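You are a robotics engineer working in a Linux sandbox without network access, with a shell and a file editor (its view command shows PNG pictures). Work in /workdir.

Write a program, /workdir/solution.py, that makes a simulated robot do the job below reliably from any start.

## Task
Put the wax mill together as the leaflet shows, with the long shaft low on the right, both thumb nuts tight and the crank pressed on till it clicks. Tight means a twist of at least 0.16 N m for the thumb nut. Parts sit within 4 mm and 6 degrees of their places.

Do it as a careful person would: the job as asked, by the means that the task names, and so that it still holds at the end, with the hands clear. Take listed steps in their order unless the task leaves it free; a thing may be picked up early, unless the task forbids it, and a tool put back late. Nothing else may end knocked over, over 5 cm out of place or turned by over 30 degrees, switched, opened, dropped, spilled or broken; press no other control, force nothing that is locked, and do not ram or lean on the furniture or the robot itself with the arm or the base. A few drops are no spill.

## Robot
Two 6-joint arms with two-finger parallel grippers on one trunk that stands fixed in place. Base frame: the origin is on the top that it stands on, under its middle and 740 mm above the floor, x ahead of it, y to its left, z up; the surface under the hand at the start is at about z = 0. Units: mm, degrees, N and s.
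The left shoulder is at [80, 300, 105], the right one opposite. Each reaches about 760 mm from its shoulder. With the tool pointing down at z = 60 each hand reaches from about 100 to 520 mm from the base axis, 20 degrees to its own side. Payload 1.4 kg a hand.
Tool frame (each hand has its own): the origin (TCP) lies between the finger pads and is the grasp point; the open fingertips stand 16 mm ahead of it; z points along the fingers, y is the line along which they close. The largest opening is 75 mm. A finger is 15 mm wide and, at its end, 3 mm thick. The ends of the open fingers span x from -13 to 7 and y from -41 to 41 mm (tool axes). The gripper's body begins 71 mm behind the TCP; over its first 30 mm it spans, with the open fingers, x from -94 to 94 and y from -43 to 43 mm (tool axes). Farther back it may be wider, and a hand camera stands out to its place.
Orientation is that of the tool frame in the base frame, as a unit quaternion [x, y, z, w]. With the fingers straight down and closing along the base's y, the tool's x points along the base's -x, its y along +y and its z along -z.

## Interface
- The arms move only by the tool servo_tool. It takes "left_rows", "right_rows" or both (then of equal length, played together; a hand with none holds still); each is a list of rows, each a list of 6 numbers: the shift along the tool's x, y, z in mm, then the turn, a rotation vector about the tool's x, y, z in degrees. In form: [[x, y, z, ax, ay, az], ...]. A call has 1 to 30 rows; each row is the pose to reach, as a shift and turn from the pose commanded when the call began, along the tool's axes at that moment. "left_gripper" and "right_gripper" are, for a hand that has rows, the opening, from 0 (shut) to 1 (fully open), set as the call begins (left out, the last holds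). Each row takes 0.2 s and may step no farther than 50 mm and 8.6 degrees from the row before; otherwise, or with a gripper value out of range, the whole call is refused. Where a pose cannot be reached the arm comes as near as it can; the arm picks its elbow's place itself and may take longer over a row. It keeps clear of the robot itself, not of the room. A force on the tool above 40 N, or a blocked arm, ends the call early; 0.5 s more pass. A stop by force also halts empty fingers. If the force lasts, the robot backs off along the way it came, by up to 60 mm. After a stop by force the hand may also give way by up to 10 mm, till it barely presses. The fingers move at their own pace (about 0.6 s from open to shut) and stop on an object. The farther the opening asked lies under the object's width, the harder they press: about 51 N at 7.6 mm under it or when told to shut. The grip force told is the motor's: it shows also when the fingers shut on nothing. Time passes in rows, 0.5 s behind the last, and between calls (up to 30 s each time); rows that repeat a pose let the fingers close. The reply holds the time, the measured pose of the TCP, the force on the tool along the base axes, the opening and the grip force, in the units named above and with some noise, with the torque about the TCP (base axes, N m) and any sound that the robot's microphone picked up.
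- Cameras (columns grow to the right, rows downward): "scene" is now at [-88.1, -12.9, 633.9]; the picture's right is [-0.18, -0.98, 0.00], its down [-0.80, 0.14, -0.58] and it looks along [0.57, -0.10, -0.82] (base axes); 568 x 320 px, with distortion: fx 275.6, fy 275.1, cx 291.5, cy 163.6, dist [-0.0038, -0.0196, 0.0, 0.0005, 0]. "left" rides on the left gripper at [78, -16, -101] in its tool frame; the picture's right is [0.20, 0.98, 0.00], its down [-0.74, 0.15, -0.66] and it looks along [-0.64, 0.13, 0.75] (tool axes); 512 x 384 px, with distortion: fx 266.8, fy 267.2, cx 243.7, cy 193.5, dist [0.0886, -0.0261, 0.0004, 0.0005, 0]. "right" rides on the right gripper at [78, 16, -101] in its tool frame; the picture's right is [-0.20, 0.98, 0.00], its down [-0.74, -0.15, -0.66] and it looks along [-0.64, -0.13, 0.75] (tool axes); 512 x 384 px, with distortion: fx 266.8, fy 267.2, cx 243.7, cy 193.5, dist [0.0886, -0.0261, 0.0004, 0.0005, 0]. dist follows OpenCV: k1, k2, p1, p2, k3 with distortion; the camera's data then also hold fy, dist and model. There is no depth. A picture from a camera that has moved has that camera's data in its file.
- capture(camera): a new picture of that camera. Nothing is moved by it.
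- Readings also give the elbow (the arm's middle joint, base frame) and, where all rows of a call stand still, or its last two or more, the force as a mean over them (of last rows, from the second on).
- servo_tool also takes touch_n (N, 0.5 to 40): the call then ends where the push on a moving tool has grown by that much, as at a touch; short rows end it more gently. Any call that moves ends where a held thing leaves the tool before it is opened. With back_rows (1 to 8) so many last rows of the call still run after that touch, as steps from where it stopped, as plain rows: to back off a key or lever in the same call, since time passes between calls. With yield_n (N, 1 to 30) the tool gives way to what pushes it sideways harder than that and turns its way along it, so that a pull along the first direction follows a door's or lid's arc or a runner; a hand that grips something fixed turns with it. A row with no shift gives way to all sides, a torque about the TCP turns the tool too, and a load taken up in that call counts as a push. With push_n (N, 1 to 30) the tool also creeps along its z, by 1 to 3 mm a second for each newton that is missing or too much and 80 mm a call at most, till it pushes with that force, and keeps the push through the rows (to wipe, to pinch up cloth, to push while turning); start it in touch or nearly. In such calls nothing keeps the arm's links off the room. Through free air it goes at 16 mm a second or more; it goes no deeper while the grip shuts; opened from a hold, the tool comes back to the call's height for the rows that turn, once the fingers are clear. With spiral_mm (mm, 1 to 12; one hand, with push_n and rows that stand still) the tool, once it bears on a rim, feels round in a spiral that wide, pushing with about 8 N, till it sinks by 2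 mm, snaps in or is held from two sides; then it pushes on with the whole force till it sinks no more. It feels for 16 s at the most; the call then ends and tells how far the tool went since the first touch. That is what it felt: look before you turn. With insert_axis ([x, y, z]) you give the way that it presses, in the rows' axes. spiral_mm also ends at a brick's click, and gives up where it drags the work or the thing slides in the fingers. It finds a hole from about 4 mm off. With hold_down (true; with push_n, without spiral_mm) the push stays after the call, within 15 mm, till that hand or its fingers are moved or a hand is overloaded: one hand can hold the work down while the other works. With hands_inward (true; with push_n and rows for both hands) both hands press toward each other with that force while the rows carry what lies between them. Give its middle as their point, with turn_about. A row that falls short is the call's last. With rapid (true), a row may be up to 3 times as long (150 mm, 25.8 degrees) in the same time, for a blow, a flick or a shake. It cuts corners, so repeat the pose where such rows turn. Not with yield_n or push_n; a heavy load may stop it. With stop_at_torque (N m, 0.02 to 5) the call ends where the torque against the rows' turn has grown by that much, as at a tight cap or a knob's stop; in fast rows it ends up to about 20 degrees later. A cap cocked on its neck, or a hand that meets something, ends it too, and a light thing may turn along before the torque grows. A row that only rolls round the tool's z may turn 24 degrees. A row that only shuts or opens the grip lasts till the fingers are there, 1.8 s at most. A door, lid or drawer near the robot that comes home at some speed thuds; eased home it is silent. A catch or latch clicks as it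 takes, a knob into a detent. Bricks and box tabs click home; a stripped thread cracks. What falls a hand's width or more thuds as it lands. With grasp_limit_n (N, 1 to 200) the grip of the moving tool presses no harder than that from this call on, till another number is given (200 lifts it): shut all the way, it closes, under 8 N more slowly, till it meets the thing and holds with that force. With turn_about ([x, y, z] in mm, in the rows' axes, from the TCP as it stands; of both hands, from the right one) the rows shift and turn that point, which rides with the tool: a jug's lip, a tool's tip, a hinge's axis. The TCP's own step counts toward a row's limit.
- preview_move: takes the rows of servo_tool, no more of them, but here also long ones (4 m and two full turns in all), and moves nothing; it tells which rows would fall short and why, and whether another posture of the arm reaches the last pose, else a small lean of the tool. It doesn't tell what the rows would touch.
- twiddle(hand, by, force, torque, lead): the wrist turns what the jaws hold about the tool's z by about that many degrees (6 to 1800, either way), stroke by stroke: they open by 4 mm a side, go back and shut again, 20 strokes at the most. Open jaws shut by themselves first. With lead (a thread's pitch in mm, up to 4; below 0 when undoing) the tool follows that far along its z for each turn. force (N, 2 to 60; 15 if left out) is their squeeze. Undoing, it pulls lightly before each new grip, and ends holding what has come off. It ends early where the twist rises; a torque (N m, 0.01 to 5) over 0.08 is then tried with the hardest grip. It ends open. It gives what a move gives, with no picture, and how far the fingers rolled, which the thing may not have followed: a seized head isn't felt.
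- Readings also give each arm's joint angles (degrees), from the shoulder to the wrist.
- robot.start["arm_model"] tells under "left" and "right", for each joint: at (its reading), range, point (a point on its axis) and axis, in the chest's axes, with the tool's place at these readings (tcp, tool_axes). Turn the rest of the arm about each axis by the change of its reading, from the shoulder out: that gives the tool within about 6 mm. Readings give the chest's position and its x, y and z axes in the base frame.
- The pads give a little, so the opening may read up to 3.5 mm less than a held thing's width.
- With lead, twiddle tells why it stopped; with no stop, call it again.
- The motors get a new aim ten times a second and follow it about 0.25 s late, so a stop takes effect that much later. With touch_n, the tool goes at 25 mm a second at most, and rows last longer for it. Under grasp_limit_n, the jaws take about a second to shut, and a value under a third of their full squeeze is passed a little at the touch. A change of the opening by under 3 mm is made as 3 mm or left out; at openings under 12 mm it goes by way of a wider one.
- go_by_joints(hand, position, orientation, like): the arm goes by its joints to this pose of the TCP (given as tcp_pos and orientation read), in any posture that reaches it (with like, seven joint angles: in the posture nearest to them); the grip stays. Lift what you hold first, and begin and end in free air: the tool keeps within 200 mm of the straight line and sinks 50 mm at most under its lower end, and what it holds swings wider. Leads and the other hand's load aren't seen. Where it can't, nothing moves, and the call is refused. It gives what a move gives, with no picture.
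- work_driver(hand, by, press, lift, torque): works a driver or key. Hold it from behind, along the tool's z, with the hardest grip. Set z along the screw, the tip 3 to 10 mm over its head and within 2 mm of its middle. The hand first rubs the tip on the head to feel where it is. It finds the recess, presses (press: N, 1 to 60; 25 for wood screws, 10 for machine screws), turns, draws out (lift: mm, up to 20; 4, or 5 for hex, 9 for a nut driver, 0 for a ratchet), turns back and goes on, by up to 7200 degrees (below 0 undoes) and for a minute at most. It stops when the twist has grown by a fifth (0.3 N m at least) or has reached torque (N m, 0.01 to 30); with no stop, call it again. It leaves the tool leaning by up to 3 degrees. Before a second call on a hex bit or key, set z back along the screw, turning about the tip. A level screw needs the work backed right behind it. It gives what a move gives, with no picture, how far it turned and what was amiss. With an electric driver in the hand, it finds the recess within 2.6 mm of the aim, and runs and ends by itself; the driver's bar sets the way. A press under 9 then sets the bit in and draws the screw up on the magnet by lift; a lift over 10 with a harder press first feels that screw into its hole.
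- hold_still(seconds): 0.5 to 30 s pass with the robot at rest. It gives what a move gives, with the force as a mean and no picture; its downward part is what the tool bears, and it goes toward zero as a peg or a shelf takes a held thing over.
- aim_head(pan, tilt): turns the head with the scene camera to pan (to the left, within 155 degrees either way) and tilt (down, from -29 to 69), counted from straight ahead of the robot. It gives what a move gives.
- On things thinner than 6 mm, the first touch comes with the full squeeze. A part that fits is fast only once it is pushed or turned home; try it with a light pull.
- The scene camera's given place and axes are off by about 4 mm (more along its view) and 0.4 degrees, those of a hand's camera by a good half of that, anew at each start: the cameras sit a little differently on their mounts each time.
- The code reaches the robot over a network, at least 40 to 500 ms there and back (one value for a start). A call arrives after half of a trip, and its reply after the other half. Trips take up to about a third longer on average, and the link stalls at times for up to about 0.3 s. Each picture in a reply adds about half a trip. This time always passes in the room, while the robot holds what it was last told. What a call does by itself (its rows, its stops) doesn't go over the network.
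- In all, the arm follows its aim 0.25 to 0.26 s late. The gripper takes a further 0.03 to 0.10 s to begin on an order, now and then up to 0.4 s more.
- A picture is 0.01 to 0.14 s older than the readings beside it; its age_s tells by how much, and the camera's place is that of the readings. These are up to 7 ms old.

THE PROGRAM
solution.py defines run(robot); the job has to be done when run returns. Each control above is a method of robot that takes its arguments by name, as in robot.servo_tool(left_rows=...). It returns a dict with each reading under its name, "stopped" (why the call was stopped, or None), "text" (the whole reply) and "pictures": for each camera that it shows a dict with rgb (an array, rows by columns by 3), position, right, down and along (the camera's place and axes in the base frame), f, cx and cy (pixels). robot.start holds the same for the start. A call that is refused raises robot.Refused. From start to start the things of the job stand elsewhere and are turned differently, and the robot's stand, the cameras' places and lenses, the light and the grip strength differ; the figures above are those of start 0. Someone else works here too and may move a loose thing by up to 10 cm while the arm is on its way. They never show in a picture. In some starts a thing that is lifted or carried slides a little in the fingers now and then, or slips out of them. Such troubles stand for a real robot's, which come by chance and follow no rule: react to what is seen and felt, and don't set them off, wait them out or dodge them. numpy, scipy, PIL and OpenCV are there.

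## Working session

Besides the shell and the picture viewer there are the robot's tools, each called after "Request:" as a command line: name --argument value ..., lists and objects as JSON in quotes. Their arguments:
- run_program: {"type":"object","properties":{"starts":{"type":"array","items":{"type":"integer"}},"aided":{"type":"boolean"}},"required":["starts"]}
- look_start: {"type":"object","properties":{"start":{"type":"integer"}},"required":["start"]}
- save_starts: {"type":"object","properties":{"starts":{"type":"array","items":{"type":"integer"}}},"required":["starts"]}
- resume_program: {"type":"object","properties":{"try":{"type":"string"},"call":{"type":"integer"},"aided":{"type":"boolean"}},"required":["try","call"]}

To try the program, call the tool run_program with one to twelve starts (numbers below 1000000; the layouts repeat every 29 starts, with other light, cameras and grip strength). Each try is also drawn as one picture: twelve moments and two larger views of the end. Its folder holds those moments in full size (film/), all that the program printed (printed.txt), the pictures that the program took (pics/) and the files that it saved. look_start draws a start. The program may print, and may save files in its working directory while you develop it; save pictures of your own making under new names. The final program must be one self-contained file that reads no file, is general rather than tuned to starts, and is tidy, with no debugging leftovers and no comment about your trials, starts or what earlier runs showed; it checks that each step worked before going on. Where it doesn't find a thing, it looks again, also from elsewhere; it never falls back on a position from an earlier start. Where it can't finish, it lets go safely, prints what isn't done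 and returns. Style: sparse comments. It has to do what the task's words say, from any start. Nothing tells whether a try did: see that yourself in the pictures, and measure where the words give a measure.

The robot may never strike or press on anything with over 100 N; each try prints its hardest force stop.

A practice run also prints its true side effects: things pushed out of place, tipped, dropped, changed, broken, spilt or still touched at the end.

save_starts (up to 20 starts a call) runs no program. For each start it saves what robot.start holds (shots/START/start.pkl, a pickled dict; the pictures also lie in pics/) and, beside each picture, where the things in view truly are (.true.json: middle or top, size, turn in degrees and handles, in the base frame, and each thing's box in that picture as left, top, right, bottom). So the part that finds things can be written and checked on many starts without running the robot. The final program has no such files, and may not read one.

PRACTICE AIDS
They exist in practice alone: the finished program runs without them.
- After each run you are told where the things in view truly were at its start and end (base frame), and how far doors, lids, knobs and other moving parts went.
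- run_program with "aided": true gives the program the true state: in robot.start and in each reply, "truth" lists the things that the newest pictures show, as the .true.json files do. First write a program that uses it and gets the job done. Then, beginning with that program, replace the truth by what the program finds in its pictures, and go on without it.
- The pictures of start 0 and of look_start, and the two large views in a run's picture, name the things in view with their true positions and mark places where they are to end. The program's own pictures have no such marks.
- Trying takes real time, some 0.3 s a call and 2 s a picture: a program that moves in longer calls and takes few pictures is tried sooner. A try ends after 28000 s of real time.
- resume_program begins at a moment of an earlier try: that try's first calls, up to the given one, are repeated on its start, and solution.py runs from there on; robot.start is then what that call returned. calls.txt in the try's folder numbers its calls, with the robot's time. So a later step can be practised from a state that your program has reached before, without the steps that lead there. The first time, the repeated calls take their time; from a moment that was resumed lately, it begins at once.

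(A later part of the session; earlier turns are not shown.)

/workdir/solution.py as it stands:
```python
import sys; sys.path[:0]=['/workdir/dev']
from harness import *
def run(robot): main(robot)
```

```bash
cd /workdir && ls && wc -l src/*.py && cat build.sh && cat tmp/c1.txt | tail -30
```

```text
build.sh
dev
pics
py
runs
shots
solution.py
src
start0
tmp
   101 src/a_geom.py
   105 src/b_shape.py
   148 src/c_parts.py
   207 src/d_vision.py
    53 src/e_arm.py
   234 src/f_world.py
   236 src/g_motion.py
   329 src/h_plan.py
   266 src/i_find.py
   204 src/j_hands.py
   388 src/k_job.py
  2271 total
#!/bin/bash
# builds the single file; with "dev" installs the harness stub instead
cd /workdir
if [ "$1" = dev ]; then
printf "import sys; sys.path[:0]=['/workdir/dev']\nfrom harness import *\ndef run(robot): main(robot)\n" > solution.py
else
python3 - <<'P'
import glob,re
t=''.join(re.sub(r'^from [a-k]_\w+ import \*\n','',open(f).read()) for f in sorted(glob.glob('src/[a-k]_*.py')))
open('tmp/built.py','w').write(t)
P
[ "$1" = only ] || cp tmp/built.py solution.py
python3 -m pyflakes tmp/built.py 2>/dev/null; wc -l tmp/built.py; awk 'length>125{print FILENAME": "FNR}' tmp/built.py
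fi
```

```bash
cd /workdir && cat src/k_job.py
```

```text
from j_hands import *


# ---------------------------------------------------------------- the job

STEPS = [("trough", 1), ("long", 1), ("short", 1), ("block", 1), ("block", -1), ("bridge", 1),
         ("nut", 1), ("nut", -1), ("board", 1), ("crank", 1)]
STROKE, THREAD_PITCH = 100, 1.25
TIGHT, TIGHT_ENOUGH = 0.33, 0.24
FEATHER_GRIP, LIGHT_GRIP, FIRM_GRIP = 8, 15, 45
HANDLE = np.array([HANDLE_X, -46, 0])


def seat(kind, side):
    """Where a part belongs in the mill."""
    at = dict(trough=(0, 0, BASE_TOP), long=(0, 0, SHAFT_Z), short=(0, 0, SHAFT_Z + 44),
              block=(0, side * CHEEK_Y, BLOCK_Z), bridge=(0, 0, BRIDGE_Z), board=(PIN_X, 0, BRACKET_TOP),
              nut=(side * STUD_X, side * CHEEK_Y, NUT_Z), crank=(0, SHOULDER_Y, SHAFT_Z))
    return pose(at[kind], rot(EY * 90 * (kind == "crank")))


class Job(Handler):
    def survey(self):
        self.search("frame")
        if not self.of_kind("frame"):
            raise Trouble("the frame was not found")
        for arm in self.arms:
            self.calibrate(arm)
        self.find_all()

    def find_all(self):
        for kind in COUNT:
            if kind in self.missing():
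                self.search(kind)

    def miss(self, thing, side):
        """A part's shift and turn from its seat, in the mill's axes."""
        S, P = seat(thing.kind, side), inv(self.frame.T) @ self.place(thing)
        if thing.kind in (*ROUND, "crank"):
            axis = ROUND.get(thing.kind, EY)
            return np.r_[(P - S)[:3, 3], np.degrees(np.cross(axis, P[:3, :3] @ axis))]
        return min((untwist(inv(S) @ P @ turn) for turn in SYMMETRIES[thing.kind]), key=lambda d: norm(d[3:]))

    def sits(self, thing, side):
        miss = self.miss(thing, side) / (1 + 0.15 * thing.refits)
        if thing.kind in (*IN_CRADLE, "trough"):
            miss[1] /= 2
        return norm(miss[:3]) < 3.3 and norm(miss[3:]) < 4.5

    def look_from_afar(self, thing):
        """Looks at a part in the mill from a good place; tells whether it is there, or None if it is hidden."""
        place = self.vantage(self.arms, sample_points(thing, thing.T), lambda along: 3 * np.abs(along[:, 2] + 0.55),
                             (170, 220, 270), [thing])
        if place:
            view = self.look_from(place)
            self.observe(view, self.frame)
            turns = spins(1, np.arange(30, 360, 30)) if thing.kind == "crank" else []
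            return self.track([view], thing, SHAKES, rivals=[(thing.T @ T, spread([1, 2, 1, 1, 12, 1])) for T in turns])[0]

    def choose(self, kind, side):
        """A part of a kind that is not yet fitted; one that was lost over its seat is sought there first."""
        home = self.frame.T @ seat(kind, side)
        if kind in self.missing() and norm((self.last_seen.get(kind, np.zeros(3)) - home[:3, 3])[:2]) < 40:
            thing = Thing(kind, home)
            self.attach(thing, home, [1] * 6)
            if self.look_from_afar(thing):
                self.things.append(thing)
                thing.placed = self.sits(thing, side) and kind not in ("nut", "crank")
        if all(t.fitted for t in self.of_kind(kind)):
            self.search(kind)
        loose = [t for t in self.of_kind(kind) if not t.fitted]
        if not loose:
            raise Trouble(f"the {kind} was not found")
        return max(loose, key=lambda t: (lowest(kind, t.T) > 4, side * t.T[1, 3]))

    def fetch(self, thing, side):
        """Takes a part so that it can be fitted, laying it down in between where that is needed."""
        for _ in range(6):
            self.pick(thing, side)
            thing.plan = self.plan(thing, side)
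            if thing.plan.approach.frame:
                return thing.plan.approach
            self.lay_down(thing, thing.plan.approach)
        raise Trouble(f"the {thing.kind} could not be taken the right way")

    # ------------------------------------------------------------ parts that are set in

    def shortfall(self, thing, approach):
        return (approach.way[2] - self.place(thing))[:3, 3] @ approach.direction

    def nudge(self, thing, approach, advance):
        """Moves the command on along the way, and against what the part is seen to be off its line."""
        arm, P, goal, way = thing.hand, self.place(thing), approach.way[2], approach.direction
        off = (goal - P)[:3, 3] - way * self.shortfall(thing, approach)
        turn = np.degrees(np.cross(P[:3, 1], goal[:3, 1])) if thing.kind == "crank" else rotvec(goal @ inv(P))
        aim = shifted(turned(arm.true(arm.aim), 0.8 * turn, P[:3, 3]), 0.5 * off + advance * way)
        stopped = self.press(arm, aim, aim, step=max(3, advance / 4))["stopped"]
        self.inspect(arm, True)
        return stopped

    def lower(self, thing, approach):
        """Leads a part along the last stretch, by short steps while it may catch on a rim; tells what is left."""
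        arm, length = thing.hand, norm((approach.way[2] - approach.way[1])[:3, 3])
        left, stalls = self.shortfall(thing, approach), 0
        for _ in range(12):
            if left < 1.2 or stalls > (0 if left < 2.5 else 2):
                break
            step = min(left + 2.5 + 2 * stalls, 6.5 if length - left < 8 else 11 if stalls else 30)
            self.nudge(thing, approach, step - (arm.true(arm.aim) - arm.true())[:3, 3] @ approach.direction)
            before, left = left, self.shortfall(thing, approach)
            stalls = stalls + 1 if before - left < 1.5 else 0
        return left

    def feel_round(self, thing, approach):
        arm = thing.hand
        self.grip(arm, None, push_n=8, spiral_mm=4, insert_axis=(approach.direction @ arm.true()[:3, :3]).tolist())
        arm.aim = arm.read
        self.inspect(arm, True)

    def insert(self, thing, approach, short=3.0):
        for attempt in range(4):
            left = self.lower(thing, approach)
            if left > short and attempt % 2:
                self.feel_round(thing, approach)
                left = self.lower(thing, approach)
            if left <= short:
                return
            self.press(thing.hand, pose(-2 * approach.direction) @ approach.way[1] @ inv(thing.T))
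            self.align(thing, approach, 1)
        raise Trouble(f"the {thing.kind} did not go in")

    def set_in(self, thing, approach):
        self.insert(thing, approach)
        thing.placed = True
        self.let_go(thing, approach.exits)

    def check_seat(self, thing, side, arm):
        """Makes sure that a part which was let go sits in its place."""
        home = self.frame.T @ pose(EY * self.miss(thing, side)[1]) @ seat(thing.kind, side)
        self.attach(thing, home, [1] * 6)
        if arm and any(self.track(self.look_at_mill(arm), thing, SHAKES)) and self.sits(thing, side):
            return
        self.attach(thing, home, [1] * 6)
        self.expect(thing)
        if not self.sits(thing, side):
            thing.placed, thing.refits = False, thing.refits + 1
            raise Trouble(f"the {thing.kind} does not sit in its place")

    def expect(self, thing):
        if self.look_from_afar(thing) is False:
            self.upset(thing)
            self.forget(thing)
            raise Trouble(f"the {thing.kind} has left its place")

    # ------------------------------------------------------------ nuts

    def stroke(self, thing, height, first, last):
        """The tool's poses as it turns a nut at a height from one angle to another."""
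        start = thing.plan.approach.stops[2].copy()
        start[2, 3] = height
        angles = np.linspace(first, last, int(abs(last - first) / 8) + 2)
        return self.frame.T @ start @ spins(2, -angles) @ (inv(thing.T) if thing.hand else thing.grasp.T)

    def stroke_angle(self, thing):
        return -yaw_of(thing.plan.arm.true() @ inv(self.stroke(thing, NUT_Z, 0, 0)[0]))

    def start_nut(self, thing, approach):
        """Turns a nut onto its stud and keeps hold of it until a light pull shows that the thread has caught."""
        arm = thing.hand
        for _ in range(4):
            self.press(arm, self.stroke(thing, STUD_TOP - 3, 0, 0)[0], step=2)
            self.play(arm, self.stroke(thing, STUD_TOP - 3, 0, STROKE), pressing=True)
            self.inspect(arm, True)
            if self.caught(thing):
                thing.placed = True
                return self.loose_hold(thing)
            self.play(arm, self.stroke(thing, STUD_TOP + 4, STROKE, 0))
            self.align(thing, approach, 1)
        raise Trouble("the nut did not catch the thread")

    def caught(self, thing):
        arm, low = thing.hand, thing.hand.true()
        self.press(arm, pose(7 * EZ) @ low)
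        if arm.true()[2, 3] - low[2, 3] < 3.5:
            self.press(arm, low)
            return True
        return False

    def tighten(self, thing, side, arm):
        """Runs a nut down in a light grip, then turns it in a firm one until two strokes in a row meet the torque."""
        home = self.frame.T @ seat("nut", side)
        self.attach(thing, pose(EZ * max(self.miss(thing, side)[2], 0)) @ home, [0.3, 0.3, 1, 0.2, 0.2, 0.1])
        if not arm:
            arm = thing.plan.arm
            self.go(arm, self.stroke(thing, thing.T[2, 3], 0, 0)[0] @ STANDOFF, thing.grasp.opening)
            self.look_at_mill(arm)
            self.straight(arm, self.stroke(thing, thing.T[2, 3], 0, 0)[0], step=12)
            self.settle(arm, self.stroke(thing, thing.T[2, 3], 0, 0)[0], 1.2)
        stops = 0
        for count in range(45):
            above = max(self.miss(thing, side)[2], 0)
            self.reach_back(arm, thing, NUT_Z + above, count % 3 == 0)
            firm = above < 1.5 or count > 18
            self.grip(arm, 0, grasp_limit_n=HARDEST if count > 30 else FIRM_GRIP if firm else LIGHT_GRIP)
            if abs(arm.opening - thing.grasp.width) > 4:
                self.grip(arm, 44)
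                self.upset(thing)
                self.forget(thing)
                raise Trouble("the nut is not on its stud")
            stopped = self.turn_nut(arm, thing, NUT_Z + above - 0.5, firm and (TIGHT_ENOUGH if count > 30 else TIGHT))
            stopped &= above < 3
            stops = stops + 1 if stopped and (not stops or self.stroke_angle(thing) < 50) else int(stopped)
            if stops == 2:
                return self.leave(arm, thing, thing.plan.approach.exits)
        raise Trouble("the nut did not get tight")

    def reach_back(self, arm, thing, height, look):
        arm.way_out = [arm.true() @ STANDOFF]
        self.run_free(arm, [arm.true(between(arm.read, arm.aim, 0.5))] * 3
                      + list(self.stroke(thing, height, self.stroke_angle(thing), 0)), opening=44, pressing=True)
        arm.way_out = [arm.true() @ STANDOFF]
        if look:
            self.track(self.look_at_mill(arm), thing, [spread([0.1, 0.1, 1, 0.1, 0.1, 0])])

    def turn_nut(self, arm, thing, height, torque):
        """One stroke; tells whether the torque stopped it."""
        reply = self.play(arm, self.stroke(thing, height, 0, STROKE)[1:], pressing=True,
                          **dict(stop_at_torque=torque) if torque else {})
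        thing.T = shifted(thing.T, -EZ * THREAD_PITCH * self.stroke_angle(thing) / 360 * (height > NUT_Z - 0.5))
        return bool(reply["stopped"]) and "torque" in reply["stopped"]

    # ------------------------------------------------------------ crank

    def press_on(self, thing, approach):
        """Slips the crank onto the shaft and pushes, keeping it straight, until it is heard to click."""
        arm, self.clicks = thing.hand, 0
        self.insert(thing, approach, 9)
        for _ in range(22):
            if self.clicks or self.nudge(thing, approach, 4):
                break
        self.relax(arm)
        if not self.clicks:
            raise Trouble("the crank did not click")
        self.inspect(arm, True)
        thing.placed = True
        self.let_go(thing, approach.exits)

    def spin(self, thing):
        """The turn that would bring the crank's arm straight down."""
        x, _, z = (inv(self.frame.T) @ thing.T)[:3, 0]
        return np.degrees(np.arctan2(x, -z))

    def on_shaft(self, thing, spin, play):
        return self.frame.T @ pose(EY * play) @ seat("crank", 1) @ spins(1, -spin)

    def winding(self, thing, angle):
        """An arm and the tool's poses that take the handle round by an angle and draw the shaft back; else None."""
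        shares, play = np.linspace(0, 1, int(abs(angle) / 7) + 2), self.miss(thing, 1)[1]
        cranks = np.array([self.on_shaft(thing, self.spin(thing) - angle * share, play - np.clip(play, 0, 3) * share)
                           for share in shares])
        pitch, first, last = box(range(15, 66, 10), range(-60, 61, 15), range(-60, 61, 15)).T
        leans = np.array([pose(R=tool_axes(90, lean)) for lean in pitch])
        ways = self.frame.T @ spins(1, first[:, None] + np.outer(last - first, shares)) @ leans[:, None]
        ways[..., :3, 3] = cranks[:, :3] @ np.r_[HANDLE, 1] - 9 * ways[..., :3, 2]
        ways = np.concatenate([ways[:, :1] @ STANDOFF, ways, ways[:, -1:] @ STANDOFF], 1)
        room = np.array([backward(arm.base, ways)[1].min(1) for arm in self.arms])
        costs = (abs(first) + abs(last) + abs(last - first - angle) + 2 * abs(pitch - 35)) / 60 + 30 / np.maximum(room, 1)
        costs = np.where(room > 3, costs + [shunning(arm, ways[:, 1]) + 0 * pitch for arm in self.arms], np.inf)

        def crowded(a, k):
            arm, way, least = self.arms[a], ways[k], 3.0
            checks = [(way[-2:], 36, [(CRANK_ARM, cranks[-1])]), (way[:2], 44, [(CRANK_ARM, cranks[0])])]
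            checks += [([T], 30, [(CRANK_ARM, C)]) for T, C in zip(way[1:-1:3], cranks[::3])]
            others = self.obstacles(arm, [thing]) + self.zones(arm, way[-2])
            for stops, opening, bodies in [(way[-2:], 36, others), *checks, (way, 40, others)]:
                if least > 0.7:
                    least = min(least, self.slack(arm, stops, opening, bodies))
            return crowding(least, 0.7)

        if best := best_of(costs, crowded, 300)[0]:
            return self.arms[best[0]], ways[best[1]]

    def wind(self, thing, arm, way):
        """Takes the handle round; it rolls in the light grip."""
        self.attempt = arm, way[1]
        if norm(untwist(inv(way[0]) @ arm.true())) > 3:
            self.go(arm, way[0], 44)
        way = inv(self.frame.T) @ way
        self.look_at_mill(arm)
        way = self.frame.T @ way
        arm.way_out = [way[0]]
        self.straight(arm, way[1], step=12, opening=44)
        self.grip(arm, 0, grasp_limit_n=FEATHER_GRIP)
        arm.way_out = []
        self.play(arm, [*way[2:-1], way[-2]], pressing=True)
        arm.way_out = [arm.true() @ STANDOFF]
        self.settle(arm, way[-2], 1.2, 2)
        self.relax(arm)
        self.grip(arm, 36)
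        self.withdraw(arm)

    def hang(self, thing, side, arm):
        """Turns the crank until its arm hangs down."""
        spin = self.spin(thing)
        for count in range(7):
            self.attach(thing, self.on_shaft(thing, spin, np.clip(self.miss(thing, side)[1], -3, 3)), [0.7] * 6)
            doubts = [spread([0.3, 2, 0.3, 0.3, turn, 0.3]) for turn in (3, 12)]
            if not (arm and any(self.track(self.look_at_mill(arm), thing, doubts, 0.4))):
                self.expect(thing)
            spin = self.spin(thing)
            if abs(spin) < 2 + count / 2:
                return
            for angle in (spin, spin / 2, spin - 360 * np.sign(spin)):
                if found := self.winding(thing, angle):
                    arm, spin = found[0], spin - angle
                    self.wind(thing, *found)
                    break
            else:
                break
        raise Trouble("the crank does not hang down")

    # ------------------------------------------------------------ the order of work

    def fit(self, kind, side):
        begin = dict(nut=self.start_nut, crank=self.press_on).get(kind, self.set_in)
        complete = dict(nut=self.tighten, crank=self.hang).get(kind, self.check_seat)
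        thing, arm = self.choose(kind, side), None
        if thing.refits and not thing.placed:
            thing.placed, thing.refits = self.sits(thing, side), thing.refits + 1
        if not thing.placed:
            approach = self.fetch(thing, side)
            arm = thing.hand
            self.bring(thing, approach)
            begin(thing, approach)
        complete(thing, side, arm)
        self.attach(thing, thing.T, [0.7] * 6)
        thing.fitted = True

    def recover(self):
        """Gets both hands free and into the open."""
        for arm in self.arms:
            if not arm.load and arm.squeeze > 3 and arm.opening > 1:
                self.grip(arm, arm.opening + 12)
            try:
                self.withdraw(arm)
            except Trouble:
                if thing := arm.load:
                    approach = thing.plan.approach
                    thing.placed = bool(approach.frame) and norm((self.place(thing) - approach.way[2])[:3, 3]) < 12
                    self.let_go(thing, BACK_OUT)
            if arm.load:
                self.lay_down(arm.load, self.plan(arm.load, 1, stopover=True).approach)

    def persist(self, step, *arguments):
        """Tries a step until it works, shunning what failed; now and then the loose parts are sought anew."""
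        for attempt in range(10):
            self.attempt = None
            try:
                self.recover()
                if attempt % 4 == 3 and arguments:
                    for thing in [t for t in self.things if t.kind in TAKEN and lowest(t.kind, t.T) < 4]:
                        self.forget(thing)
                    self.find_all()
                step(*arguments)
                return True
            except (Trouble, np.linalg.LinAlgError) as trouble:
                self.report(trouble)
                if self.attempt:
                    self.attempt[0].shunned.append(self.attempt[1])
        return False

    def report(self, trouble):
        print(f"Trying again: {trouble}.")

    def work(self):
        done = 0
        if self.persist(self.survey):
            while done < len(STEPS) and self.persist(self.fit, *STEPS[done]):
                done += 1
        self.persist(lambda: [self.park(arm) for arm in self.arms])
        print("Not done: " + ", ".join(kind for kind, _ in STEPS[done:]) if STEPS[done:] else "The mill is assembled.")


TAKEN = {kind for kind, _ in STEPS}


def run(robot):
    Job(robot).work()
```

```bash
cd /workdir && cat src/g_motion.py src/j_hands.py
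```

```text
from f_world import *


# ---------------------------------------------------------------- moving the arms

class Trouble(Exception):
    """A step did not go as it should."""


@functools.cache
def skin(shape, step):
    return shape.skin(step)


def hand_points(arm, opening, fine=True):
    """Points on the hand, each with the room that it needs: in fine work more, the farther it is from the tips."""
    X = [apply(T, skin(shape, 6 if fine else 18)) for shape, T in fingers(opening)]
    X = np.vstack(X + [skin(HAND[arm.hand], 10 if fine else 24)])
    return X, 1 + fine * np.clip((15 - X[:, 2]) / 45, 0, 2)


def clearance(arm, q, points, bodies, within=25.0):
    """How many times the room that hand and forearm need is free, for each posture."""
    tool, links = forward(arm.base, q)
    parts = [(tool, points[0]), (links[:, 1], skin(LINKS[1], 35)), (links[:, 2], skin(LINKS[2], 30))]
    X = np.concatenate([T[:, :3, :3] @ P.T + T[:, :3, 3:] for T, P in parts], 2)
    columns = np.hstack(X)
    d, low, high = np.minimum(columns[2], within), columns.min(1), columns.max(1)
    for shape, T in bodies:
        corners = T[:3, :3] @ shape.corners.T + T[:3, 3:]
        first, last = corners.min(1) - within, corners.max(1) + within
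        if (first < high).all() and (last > low).all() and len(near := in_box(columns, first, last)):
            d[near] = np.minimum(d[near], shape.distance((columns[:, near].T - T[:3, 3]) @ T[:3, :3], within))
    d, n = d.reshape(len(q), -1), len(points[0])
    own = links[:, 0, :3, :3].swapaxes(1, 2) @ (X[:, :, :n:4] - links[:, 0, :3, 3:])
    own = LINKS[0].distance(np.hstack(own).T, within + 10).reshape(len(q), -1).min(1) - 10
    return np.minimum((d[:, :n] / points[1]).min(1), np.minimum(d[:, n:].min(1) - 2, own) / points[1].max())


def cheapest(costs, count):
    """The indices of the least finite costs, in order."""
    order = np.argsort(costs, None)[:count]
    return zip(*np.unravel_index(order[np.isfinite(costs.ravel()[order])], costs.shape))


def lines(poses, step, turn=7.0):
    """The poses after the first, joined by straight steps."""
    way = []
    for A, B in zip(poses, poses[1:]):
        n = int(max(norm(B[:3, 3] - A[:3, 3]) / step, norm(rotvec(B @ inv(A))) / turn) - 1e-6) + 1
        way += [between(A, B, k / n) for k in range(1, n + 1)]
    return way


def joint_lines(stops, step):
    return np.vstack([stops[:1]] + [np.linspace(a, b, int(norm((b - a) * JOINT_WORTH) / step) + 2)[1:]
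                                    for a, b in zip(stops, stops[1:])])


JOINT_WORTH = np.array([7.0, 7, 6, 4.5, 4.5, 3.5])


class Mover(World):
    def __init__(self, robot):
        super().__init__(robot.start)
        self.robot, self.random, self.clicks = robot, np.random.default_rng(0), 0

    def call(self, control, **arguments):
        try:
            reply = getattr(self.robot, control)(**arguments)
        except self.robot.Refused as refusal:
            raise Trouble(str(refusal))
        self.clicks += any(sound in reply["text"].partition("heard")[2] for sound in ("click", "snap"))
        for arm in self.arms:
            before = arm.read
            arm.take_readings(reply)
            self.travelled(arm, norm(untwist(inv(before) @ arm.read) * [1, 1, 1, 4, 4, 4]))
            if arm.load and (arm.opening < max(arm.load.grasp.width - 6, 0.4) or "left the tool" in reply["text"]):
                kind, arm.aim = arm.load.kind, arm.read
                self.forget(arm.load)
                raise Trouble(f"the {kind} slipped out of the fingers")
        return reply

    def look(self, eye):
        return self.shot(eye, self.robot.capture(camera=eye.hand)["pictures"][eye.hand])

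    def other(self, arm):
        return self.arms[arm is self.arms[0]]

    def obstacles(self, arm, but=(), parked=True):
        things = [(t.shape, self.place(t)) for t in self.things if t.hand is not arm and t not in but]
        return things + self.fixtures + self.other(arm).bodies(self.other(arm).parked if parked else None)

    def zones(self, arm, tool):
        """Where the robot, going by its readings, will not let a hand come when it is near a pose."""
        T = tool @ inv(arm.as_read(tool))
        return [(FOOT_ZONE, T @ flat(*a.base)) for a in self.arms if norm(a.base - tool[:2, 3]) < 330]

    def play(self, arm, poses, opening=None, pressing=False, **options):
        """Runs the tool through true poses and returns the last reply.

        Unless the tool is pressing, its command counts as reached, so that the arm's droop is made up for."""
        if not pressing:
            arm.aim = arm.read
        if opening is not None:
            options[arm.hand + "_gripper"] = float(np.clip(opening / 75, 0, 1))
        aims = lines([arm.aim] + [arm.as_read(T) for T in poses], 48, 8.4)
        for k in range(0, len(aims), 30):
            rows = [untwist(inv(arm.aim) @ T).tolist() for T in aims[k:k + 30]]
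            reply = self.call("servo_tool", **{arm.hand + "_rows": rows}, **options)
            arm.aim = aims[k:k + 30][-1]
            if reply["stopped"] or "out of reach" in reply["text"]:
                arm.aim = arm.read
                reply["stopped"] = reply["stopped"] or "out of reach"
                break
        return reply

    def run_free(self, arm, poses, **options):
        reply = self.play(arm, poses, **options)
        if reply["stopped"]:
            raise Trouble(f"the {arm.hand} arm was stopped: {reply['stopped']}")

    def straight(self, arm, *stops, step=20.0, **options):
        self.run_free(arm, lines([arm.true(), *stops], step), **options)

    def settle(self, arm, T, within=0.7, tries=3):
        for _ in range(tries):
            if norm(untwist(inv(T) @ arm.true()) * [1, 1, 1, 1.3, 1.3, 1.3]) < within:
                break
            self.straight(arm, T)

    def swaying_ways(self, arm, ends, wide, n=200):
        """Random ways between two postures, with their costs."""
        size = self.random.uniform(0.1, 1, (n, 1, 1)) * wide
        sway = self.random.normal(size=(n, 2, 6)) * [22, 16, 16, 22, 18, 22] + [0, -28, -8, 22, 0, 0]
        along = np.sort(self.random.uniform(-0.2, 1.2, (n, 2, 1)), 1).clip(0, 1)
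        via = np.clip(ends[0] + along * (ends[1] - ends[0]) + size * sway, JOINT_LOW + 4, JOINT_HIGH - 4)
        via[::2, 1] = via[::2, 0]
        via[0] = ends[0]
        stops = np.concatenate([np.tile(ends[0], (n, 1, 1)), via, np.tile(ends[1], (n, 1, 1))], 1)
        tool = forward(arm.base, via)[0]
        cost = norm(np.diff(stops, axis=1) * JOINT_WORTH, axis=2).sum(1) + tool[..., 2, 3].max(1) * bool(arm.load)
        usable = backward(arm.base, tool)[1].min(1) > 2
        usable[0] = True
        return stops, np.where(usable, cost, np.inf)

    def low_ways(self, arm, ends, n=2500):
        """Random ways on which a held part stays level and low, so that a slip does little harm, with their costs."""
        kind, draw = arm.load.kind, self.random
        held = arm.load.T @ pose(middle(kind))
        A, B = forward(arm.base, ends)[0] @ held
        half = B[2, 3] - lowest(kind, B @ pose(-middle(kind)))
        cruise = half + draw.choice([42, 42, 66, 66, 90, 140, 210], (n, 1))

        def ramp(p):
            xy = p[:2] + draw.uniform(-1, 1, (n, 2)) * (240 if p[2] > half + 60 else 20)
            top = np.maximum(cruise, p[2] + draw.uniform(0, 30, (n, 1)))
            return [np.tile(p, (n, 1)), np.c_[xy, top], np.c_[xy, cruise]]

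        leaving, arriving = ramp(A[:3, 3]), ramp(B[:3, 3])
        bend = (leaving[2] + arriving[2]) / 2 + draw.normal(size=(n, 3)) * [170, 170, 0] * draw.uniform(0, 1, (n, 1))
        X = ndimage.zoom(np.stack([*leaving, bend, *arriving[::-1]], 1), (1, 19 / 7, 1), order=1, mode="nearest")
        steps = norm(np.diff(X, axis=1, prepend=X[:, :1]), axis=2)
        done = np.cumsum(steps, 1) / steps.sum(1, keepdims=True)
        share = np.clip(done / draw.uniform(0.5, 1, (n, 1)), 0, 1) ** draw.uniform(0.7, 2, (n, 1))
        swing = rotvec(B @ inv(A))
        swing = swing * (1 - 360 / (norm(swing) + 1e-9) * (norm(swing) > 120) * draw.integers(2, size=(n, 1, 1)))
        T = np.tile(np.eye(4), (*share.shape, 1, 1))
        R = Rotation.from_rotvec((share[..., None] * swing).reshape(-1, 3), degrees=True).as_matrix()
        T[..., :3, :3], T[..., :3, 3] = R.reshape(*share.shape, 3, 3) @ A[:3, :3], X
        stops, room = backward(arm.base, T @ inv(held))
        risk = np.clip((X[..., 2] - half - 42) / 12, 0, 6) + np.maximum(190 - X[..., 0], 0) / 25
        risk += 6 * (np.abs(X - self.frame.T[:3, 3])[..., :2] < (90, 130)).all(-1)
        moves = np.diff(stops, axis=1)
        cost = (steps * risk).sum(1) + norm(moves * JOINT_WORTH, axis=2).sum(1) / 2
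        usable = (room.min(1) > min(3, room[0, [0, -1]].min() - 0.5)) & (np.abs(moves).max((1, 2)) < 50)
        return stops, np.where(usable, cost, np.inf)

    def route(self, arm, goal, opening):
        """Postures on a short, free way."""
        bodies = self.obstacles(arm, parked=False) + [(FOOT_ZONE, flat(*a.base)) for a in self.arms]
        X, room = hand_points(arm, opening, False)
        if arm.load:
            held = apply(arm.load.T, skin(arm.load.shape, 16))
            X, room = np.r_[X, held], np.r_[room, np.ones(len(held))]
        ends = np.array([arm.joints(), goal])
        tight = clearance(arm, ends, (X, room), bodies)

        def free(q, margin):
            away = norm((q[:, None] - ends) * JOINT_WORTH, axis=2)
            return clearance(arm, q, (X, room), bodies) > np.minimum((tight - 1.5 + away / 12).min(1), margin)

        for margin, wide in ((11, None), (20, 0.5), (20, 1), (14, 1.6), (8, 1.2))[not arm.load:]:
            ways, costs = self.swaying_ways(arm, ends, wide) if wide else self.low_ways(arm, ends)
            ways = ways[np.argsort(costs)[:np.isfinite(costs).sum()]]
            for batch in np.split(ways, [4, *range(40, len(ways), 80)]):
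                for j in sorted(range(ways.shape[1] - 2, 0, -1), key=lambda j: j % 6):
                    batch = batch[free(batch[:, j], margin)] if len(batch) else batch
                for stops in batch:
                    q = joint_lines(stops, 12)
                    if free(q[::5], margin).all() and free(q, margin).all():
                        return stops
        raise Trouble(f"no free way for the {arm.hand} arm")

    def travel(self, arm, T, opening=None):
        goal, room = backward(arm.base, T)
        arm.watching = False
        if room < 0:
            raise Trouble("a pose is out of reach")
        q = joint_lines(self.route(arm, goal, max(arm.opening, opening or 0)), 3)
        tool = forward(arm.base, q)[0]
        turn = np.degrees(norm(np.diff(tool[:, :3, :3], axis=0), axis=(1, 2)) / np.sqrt(2))
        pace = np.max([norm(np.diff(tool[:, :3, 3], axis=0), axis=1) / (22 if arm.load else 42), turn / 7.6,
                       np.abs(np.diff(q, axis=0)).max(1) / 10], 0)
        done = np.r_[0, np.cumsum(pace + 1e-6)]
        marks = np.r_[0.35, np.linspace(1, done[-1] - 0.9, int(done[-1])), done[-1] - 0.3] if done[-1] > 3 else []
        q = np.array([np.interp([*marks, done[-1]], done, joint) for joint in q.T]).T
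        self.run_free(arm, forward(arm.base, q)[0], opening=opening)

    def withdraw(self, arm):
        """Leaves a narrow place by the way that was noted for it."""
        stops, arm.way_out = arm.way_out, []
        if stops:
            self.straight(arm, *stops, step=15)

    def park(self, arm):
        if np.abs(arm.joints() - arm.parked).max() > 6:
            self.travel(arm, forward(arm.base, arm.parked)[0])

    def go(self, arm, T, opening=None):
        """Travels to a pose once the other arm is out of the way."""
        self.park(self.other(arm))
        self.travel(arm, T, opening)

    def grip(self, arm, opening, **options):
        return self.play(arm, [arm.true(arm.aim)], opening, pressing=True, **options)
from i_find import *


# ---------------------------------------------------------------- taking and leaving parts

# How far a part may have moved in the fingers (across, between them, downward) or in the mill: hardly, a little, much.
SLIPS = [(0.3, 0.1, 0.3, 0.2, 0.5, 0.2), (1.5, 0.5, 3, 1.2, 5, 1.2), (3, 1, 9, 2.5, 14, 2.5)]
SHAKES = [spread([shift] * 3 + [turn] * 3) for shift, turn in ((0.5, 0.6), (2.5, 4), (6, 9))]
HARDEST = 200


def sample_points(thing, T, count=8):
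    X = skin(thing.shape, 12)
    return apply(T, X[np.linspace(0, len(X) - 1, count).astype(int)])


class Handler(Finder):
    def calibrate(self, arm):
        """Learns the arm's errors from the frame, seen from several sides, and the camera's from the fingers."""
        tips, seen = Thing("tips", np.eye(4)), 0
        tips.hand = arm
        self.assume(tips, spread([0.4, 0.4, 0.4, 0.1, 0.1, 0.1]))
        for x, y, z in ((0.6, 0.5, -0.6), (0.1, 0.75, -0.65), (0.8, 0.2, -0.55), (0.4, 0.4, -0.8), (0.5, 0.7, -0.5)):
            place = self.vantage([arm], apply(self.frame.T, [(0, 0, 90)]),
                                 lambda along: 8 * norm(along - (x, -arm.side * y, z), axis=1), (260, 300), [self.frame])
            view = self.look_from(place)
            m = self.match(view, tips, [])
            if m["share"] > 0.33:
                self.accept(m)
            seen += self.observe(view, self.frame)
            self.scan(view)
            if seen == 3:
                break
        if seen < 2:
            self.forget(self.frame)
            raise Trouble(f"the {arm.hand} camera does not show the frame where it should be")

    def look_at_mill(self, arm):
        """Pictures by a hand and, if it keeps watch, by the other one."""
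        views = [self.look(eye) for eye in (arm, self.other(arm)) if eye is arm or eye.watching]
        for view in views:
            for thing in [self.frame] + [t for t in self.of_kind("bridge") if t.fitted]:
                self.observe(view, thing)
        return views

    def confirm(self, arm, thing, close):
        """Looks at a part that is to be taken and follows it if it lies elsewhere."""
        view, T, kind = self.look_at_mill(arm)[0], thing.T, thing.kind
        if lowest(kind, T) > 4 and not thing.tumbled:
            if self.track([view], thing, SHAKES[:2 if kind in IN_CRADLE else 3])[0] is not False:
                return
        else:
            places = [] if close else [P for cover, _, P in self.spot(view, kind, thing.tumbled, thing) if cover > 0.3]
            places = sorted(places, key=lambda P: norm((P - T)[:3, 3]))
            rivals = [(P, planar(P, 4, 5)) for P in places[:1] if norm((P - T)[:3, 3]) < 130]
            doubts = [planar(T, 0.5, 1), planar(T, 4 if close else 12, 12)] + SHAKES[2:] * thing.tumbled
            for least in (0.45, 0.3):
                if self.track([view], thing, doubts, least, rivals)[0]:
                    return
                self.loosen(arm, 9 * np.diag(REST_SIGMA ** 2), REST)
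        self.refuted.append((kind, apply(T, middle(kind))))
        self.forget(thing)
        raise Trouble(f"the {kind} is not where it was")

    def stays(self, arm, thing, turn, close):
        """Whether a look shows a part so near to its known pose that the planned grasp still serves."""
        before = thing.T @ turn
        self.confirm(arm, thing, close)
        change = untwist(inv(before) @ thing.T @ turn)
        return norm(change[:3]) < (7 if close else 15) and norm(change[3:]) < 15

    def pick(self, thing, side):
        for _ in range(4):
            plan = thing.plan = self.plan(thing, side)
            arm, grasp, turn = plan.arm, plan.grasp, inv(thing.T) @ plan.picked
            self.attempt = arm, plan.picked @ grasp.T
            self.go(arm, plan.picked @ grasp.T @ STANDOFF, grasp.opening)
            if self.stays(arm, thing, turn, close=False):
                tool = thing.T @ turn @ grasp.T
                arm.way_out = [tool @ STANDOFF]
                self.straight(arm, tool @ pose(-14 * EZ), tool @ pose(-1.5 * EZ), step=14)
                if self.stays(arm, thing, turn, close=True):
                    self.settle(arm, thing.T @ turn @ grasp.T, 1.5, 1)
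                    self.close_on(arm, thing, turn, grasp)
                    self.attempt = None
                    return
                self.withdraw(arm)
        raise Trouble(f"the {thing.kind} did not stay put")

    def close_on(self, arm, thing, turn, grasp):
        self.grip(arm, 0, grasp_limit_n=HARDEST)
        if not max(grasp.width - 4.5, 0.4) < arm.opening < grasp.width + 3:
            self.grip(arm, grasp.opening)
            self.upset(thing)
            self.loosen(thing, planar(thing.T, 4, 8))
            raise Trouble(f"the fingers did not close on the {thing.kind}")
        off = untwist(inv(arm.true()) @ thing.T @ turn @ grasp.T) * [1, 0, 1, 0, 1, 0]
        arm.way_out = self.lifts(thing.kind, thing.T, arm.true())
        thing.T, thing.hand, thing.grasp, arm.load = twist(off) @ inv(grasp.T), arm, grasp, thing
        self.assume(thing, spread([1.5, 0.5, 1.5, 1, 2, 1], inv(thing.T)))
        self.withdraw(arm)
        self.inspect(arm)

    def inspect(self, arm, pressing=False):
        """Looks at the mill and at what a hand holds."""
        thing, tool = arm.load, arm.true()
        pads = inv(thing.T) @ pose(8 * EZ, rot(EY * np.degrees(np.arctan2(-tool[2, 0], -tool[2, 2]))))
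        doubts = [spread(sigmas, pads) + spread([0, 0, 0, 0, 1.5 * sigmas[4] * (thing.kind == "crank"), 0],
                                                pose(HANDLE_X * EX)) for sigmas in SLIPS]
        self.loosen(arm, np.diag(REST_SIGMA ** 2) * (1 if pressing else 0.1), REST)
        own, *watched = self.track(self.look_at_mill(arm), thing, doubts, 0.18)
        lost = own is False and not any(watched) or thing.kind in ("board", "bridge") and False in watched
        if lost and not pressing:
            self.upset(thing)
            raise Trouble(f"the {thing.kind} is no longer held as it was")

    def carry(self, thing, T, step=12.0):
        self.straight(thing.hand, T @ inv(thing.T), step=step)

    def align(self, thing, approach, k, within=0.7):
        """Brings a held part to one of the poses on its way, by sight."""
        for tries in range(6):
            self.inspect(thing.hand)
            held = dataclasses.replace(thing.grasp, T=inv(thing.T))
            slid = norm(apply(thing.T @ thing.grasp.T, 8 * EZ) - 8 * EZ) > 12
            if slid or not np.isfinite(self.put_cost(thing.hand, thing, approach, held, -1)):
                raise Trouble(f"the {thing.kind} has slid in the fingers")
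            miss = norm(untwist(inv(approach.way[k]) @ self.place(thing)) * [1, 1, 1, 0.5, 0.5, 0.5])
            if miss < within + 0.25 * tries:
                return
            self.carry(thing, approach.way[k])
        raise Trouble(f"the {thing.kind} could not be lined up")

    def post_watch(self, thing, approach):
        """Has the other hand's camera watch a held part, since that hides the mill from its own."""
        arm, other, tools = thing.hand, self.other(thing.hand), approach.way @ inv(thing.T)
        leaving = self.exit_from(arm, thing, tools[2], thing.grasp.release - 2, approach.exits)[1]
        own = (tools[1] @ arm.mount)[:3, 2]
        place = self.vantage([other], np.vstack([sample_points(thing, T, 6) for T in approach.way[1:3]]),
                             lambda along: 4 * np.abs(along @ own) + 3 * np.abs(along[:, 2] + 0.55),
                             busy=backward(arm.base, np.array([tools[1], *tools, *leaving]))[0])
        if place:
            try:
                self.travel(*place, 75)
                other.watching = True
            except Trouble:
                other.shunned.append(place[1])
                if not arm.load:
                    raise
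                self.park(other)

    def bring(self, thing, approach):
        """Takes a held part to where it is about to touch."""
        arm, first = thing.hand, approach.way[0] @ inv(thing.T)
        self.attempt = arm, approach.way[2] @ inv(thing.T)
        if norm((self.place(thing) - approach.way[1])[:2, 3]) < 20 and self.slack(
                arm, [arm.true(), first], arm.opening, self.obstacles(arm)) > 0.5:
            self.straight(arm, first, step=15)
        else:
            self.go(arm, first)
        self.post_watch(thing, approach)
        self.align(thing, approach, 0, 1.5 if thing.kind == "trough" else 3)
        arm.way_out = [arm.true()]
        self.carry(thing, approach.way[1])
        self.align(thing, approach, 1)
        arm.way_out.insert(0, arm.true())

    def press(self, arm, *stops, step=5.0, **options):
        """Leads the tool through poses, as far as it will go."""
        return self.play(arm, lines([arm.true(arm.aim), *stops], step), pressing=True, **options)

    def relax(self, arm):
        self.press(arm, arm.true(between(arm.read, arm.aim, 0.15)))

    def loose_hold(self, thing):
        """Notes that a part no longer moves with the hand."""
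        arm, T = thing.hand, self.place(thing)
        arm.load = None
        self.attach(thing, T, [1] * 6)

    def let_go(self, thing, exits):
        arm = thing.hand
        self.loose_hold(thing)
        self.leave(arm, thing, exits)

    def leave(self, arm, thing, exits):
        self.relax(arm)
        arm.way_out = self.exit_from(arm, thing, arm.true(), thing.grasp.release - 2, exits)[1]
        self.grip(arm, thing.grasp.release)
        self.withdraw(arm)

    def lay_down(self, thing, approach):
        arm = thing.hand
        self.attempt = arm, approach.way[2] @ inv(thing.T)
        self.go(arm, approach.way[0] @ inv(thing.T))
        self.inspect(arm, True)
        arm.way_out = [arm.true()]
        self.press(arm, shifted(arm.true(), -EZ * (lowest(thing.kind, self.place(thing)) + 3)), touch_n=20)
        self.let_go(thing, approach.exits)
        rest = on_table(thing.kind, thing.T)
        if norm(rotvec(rest @ inv(thing.T))) > 20:
            self.upset(thing)
        self.lay(thing, rest, 4, 5)
        self.attempt = None
```

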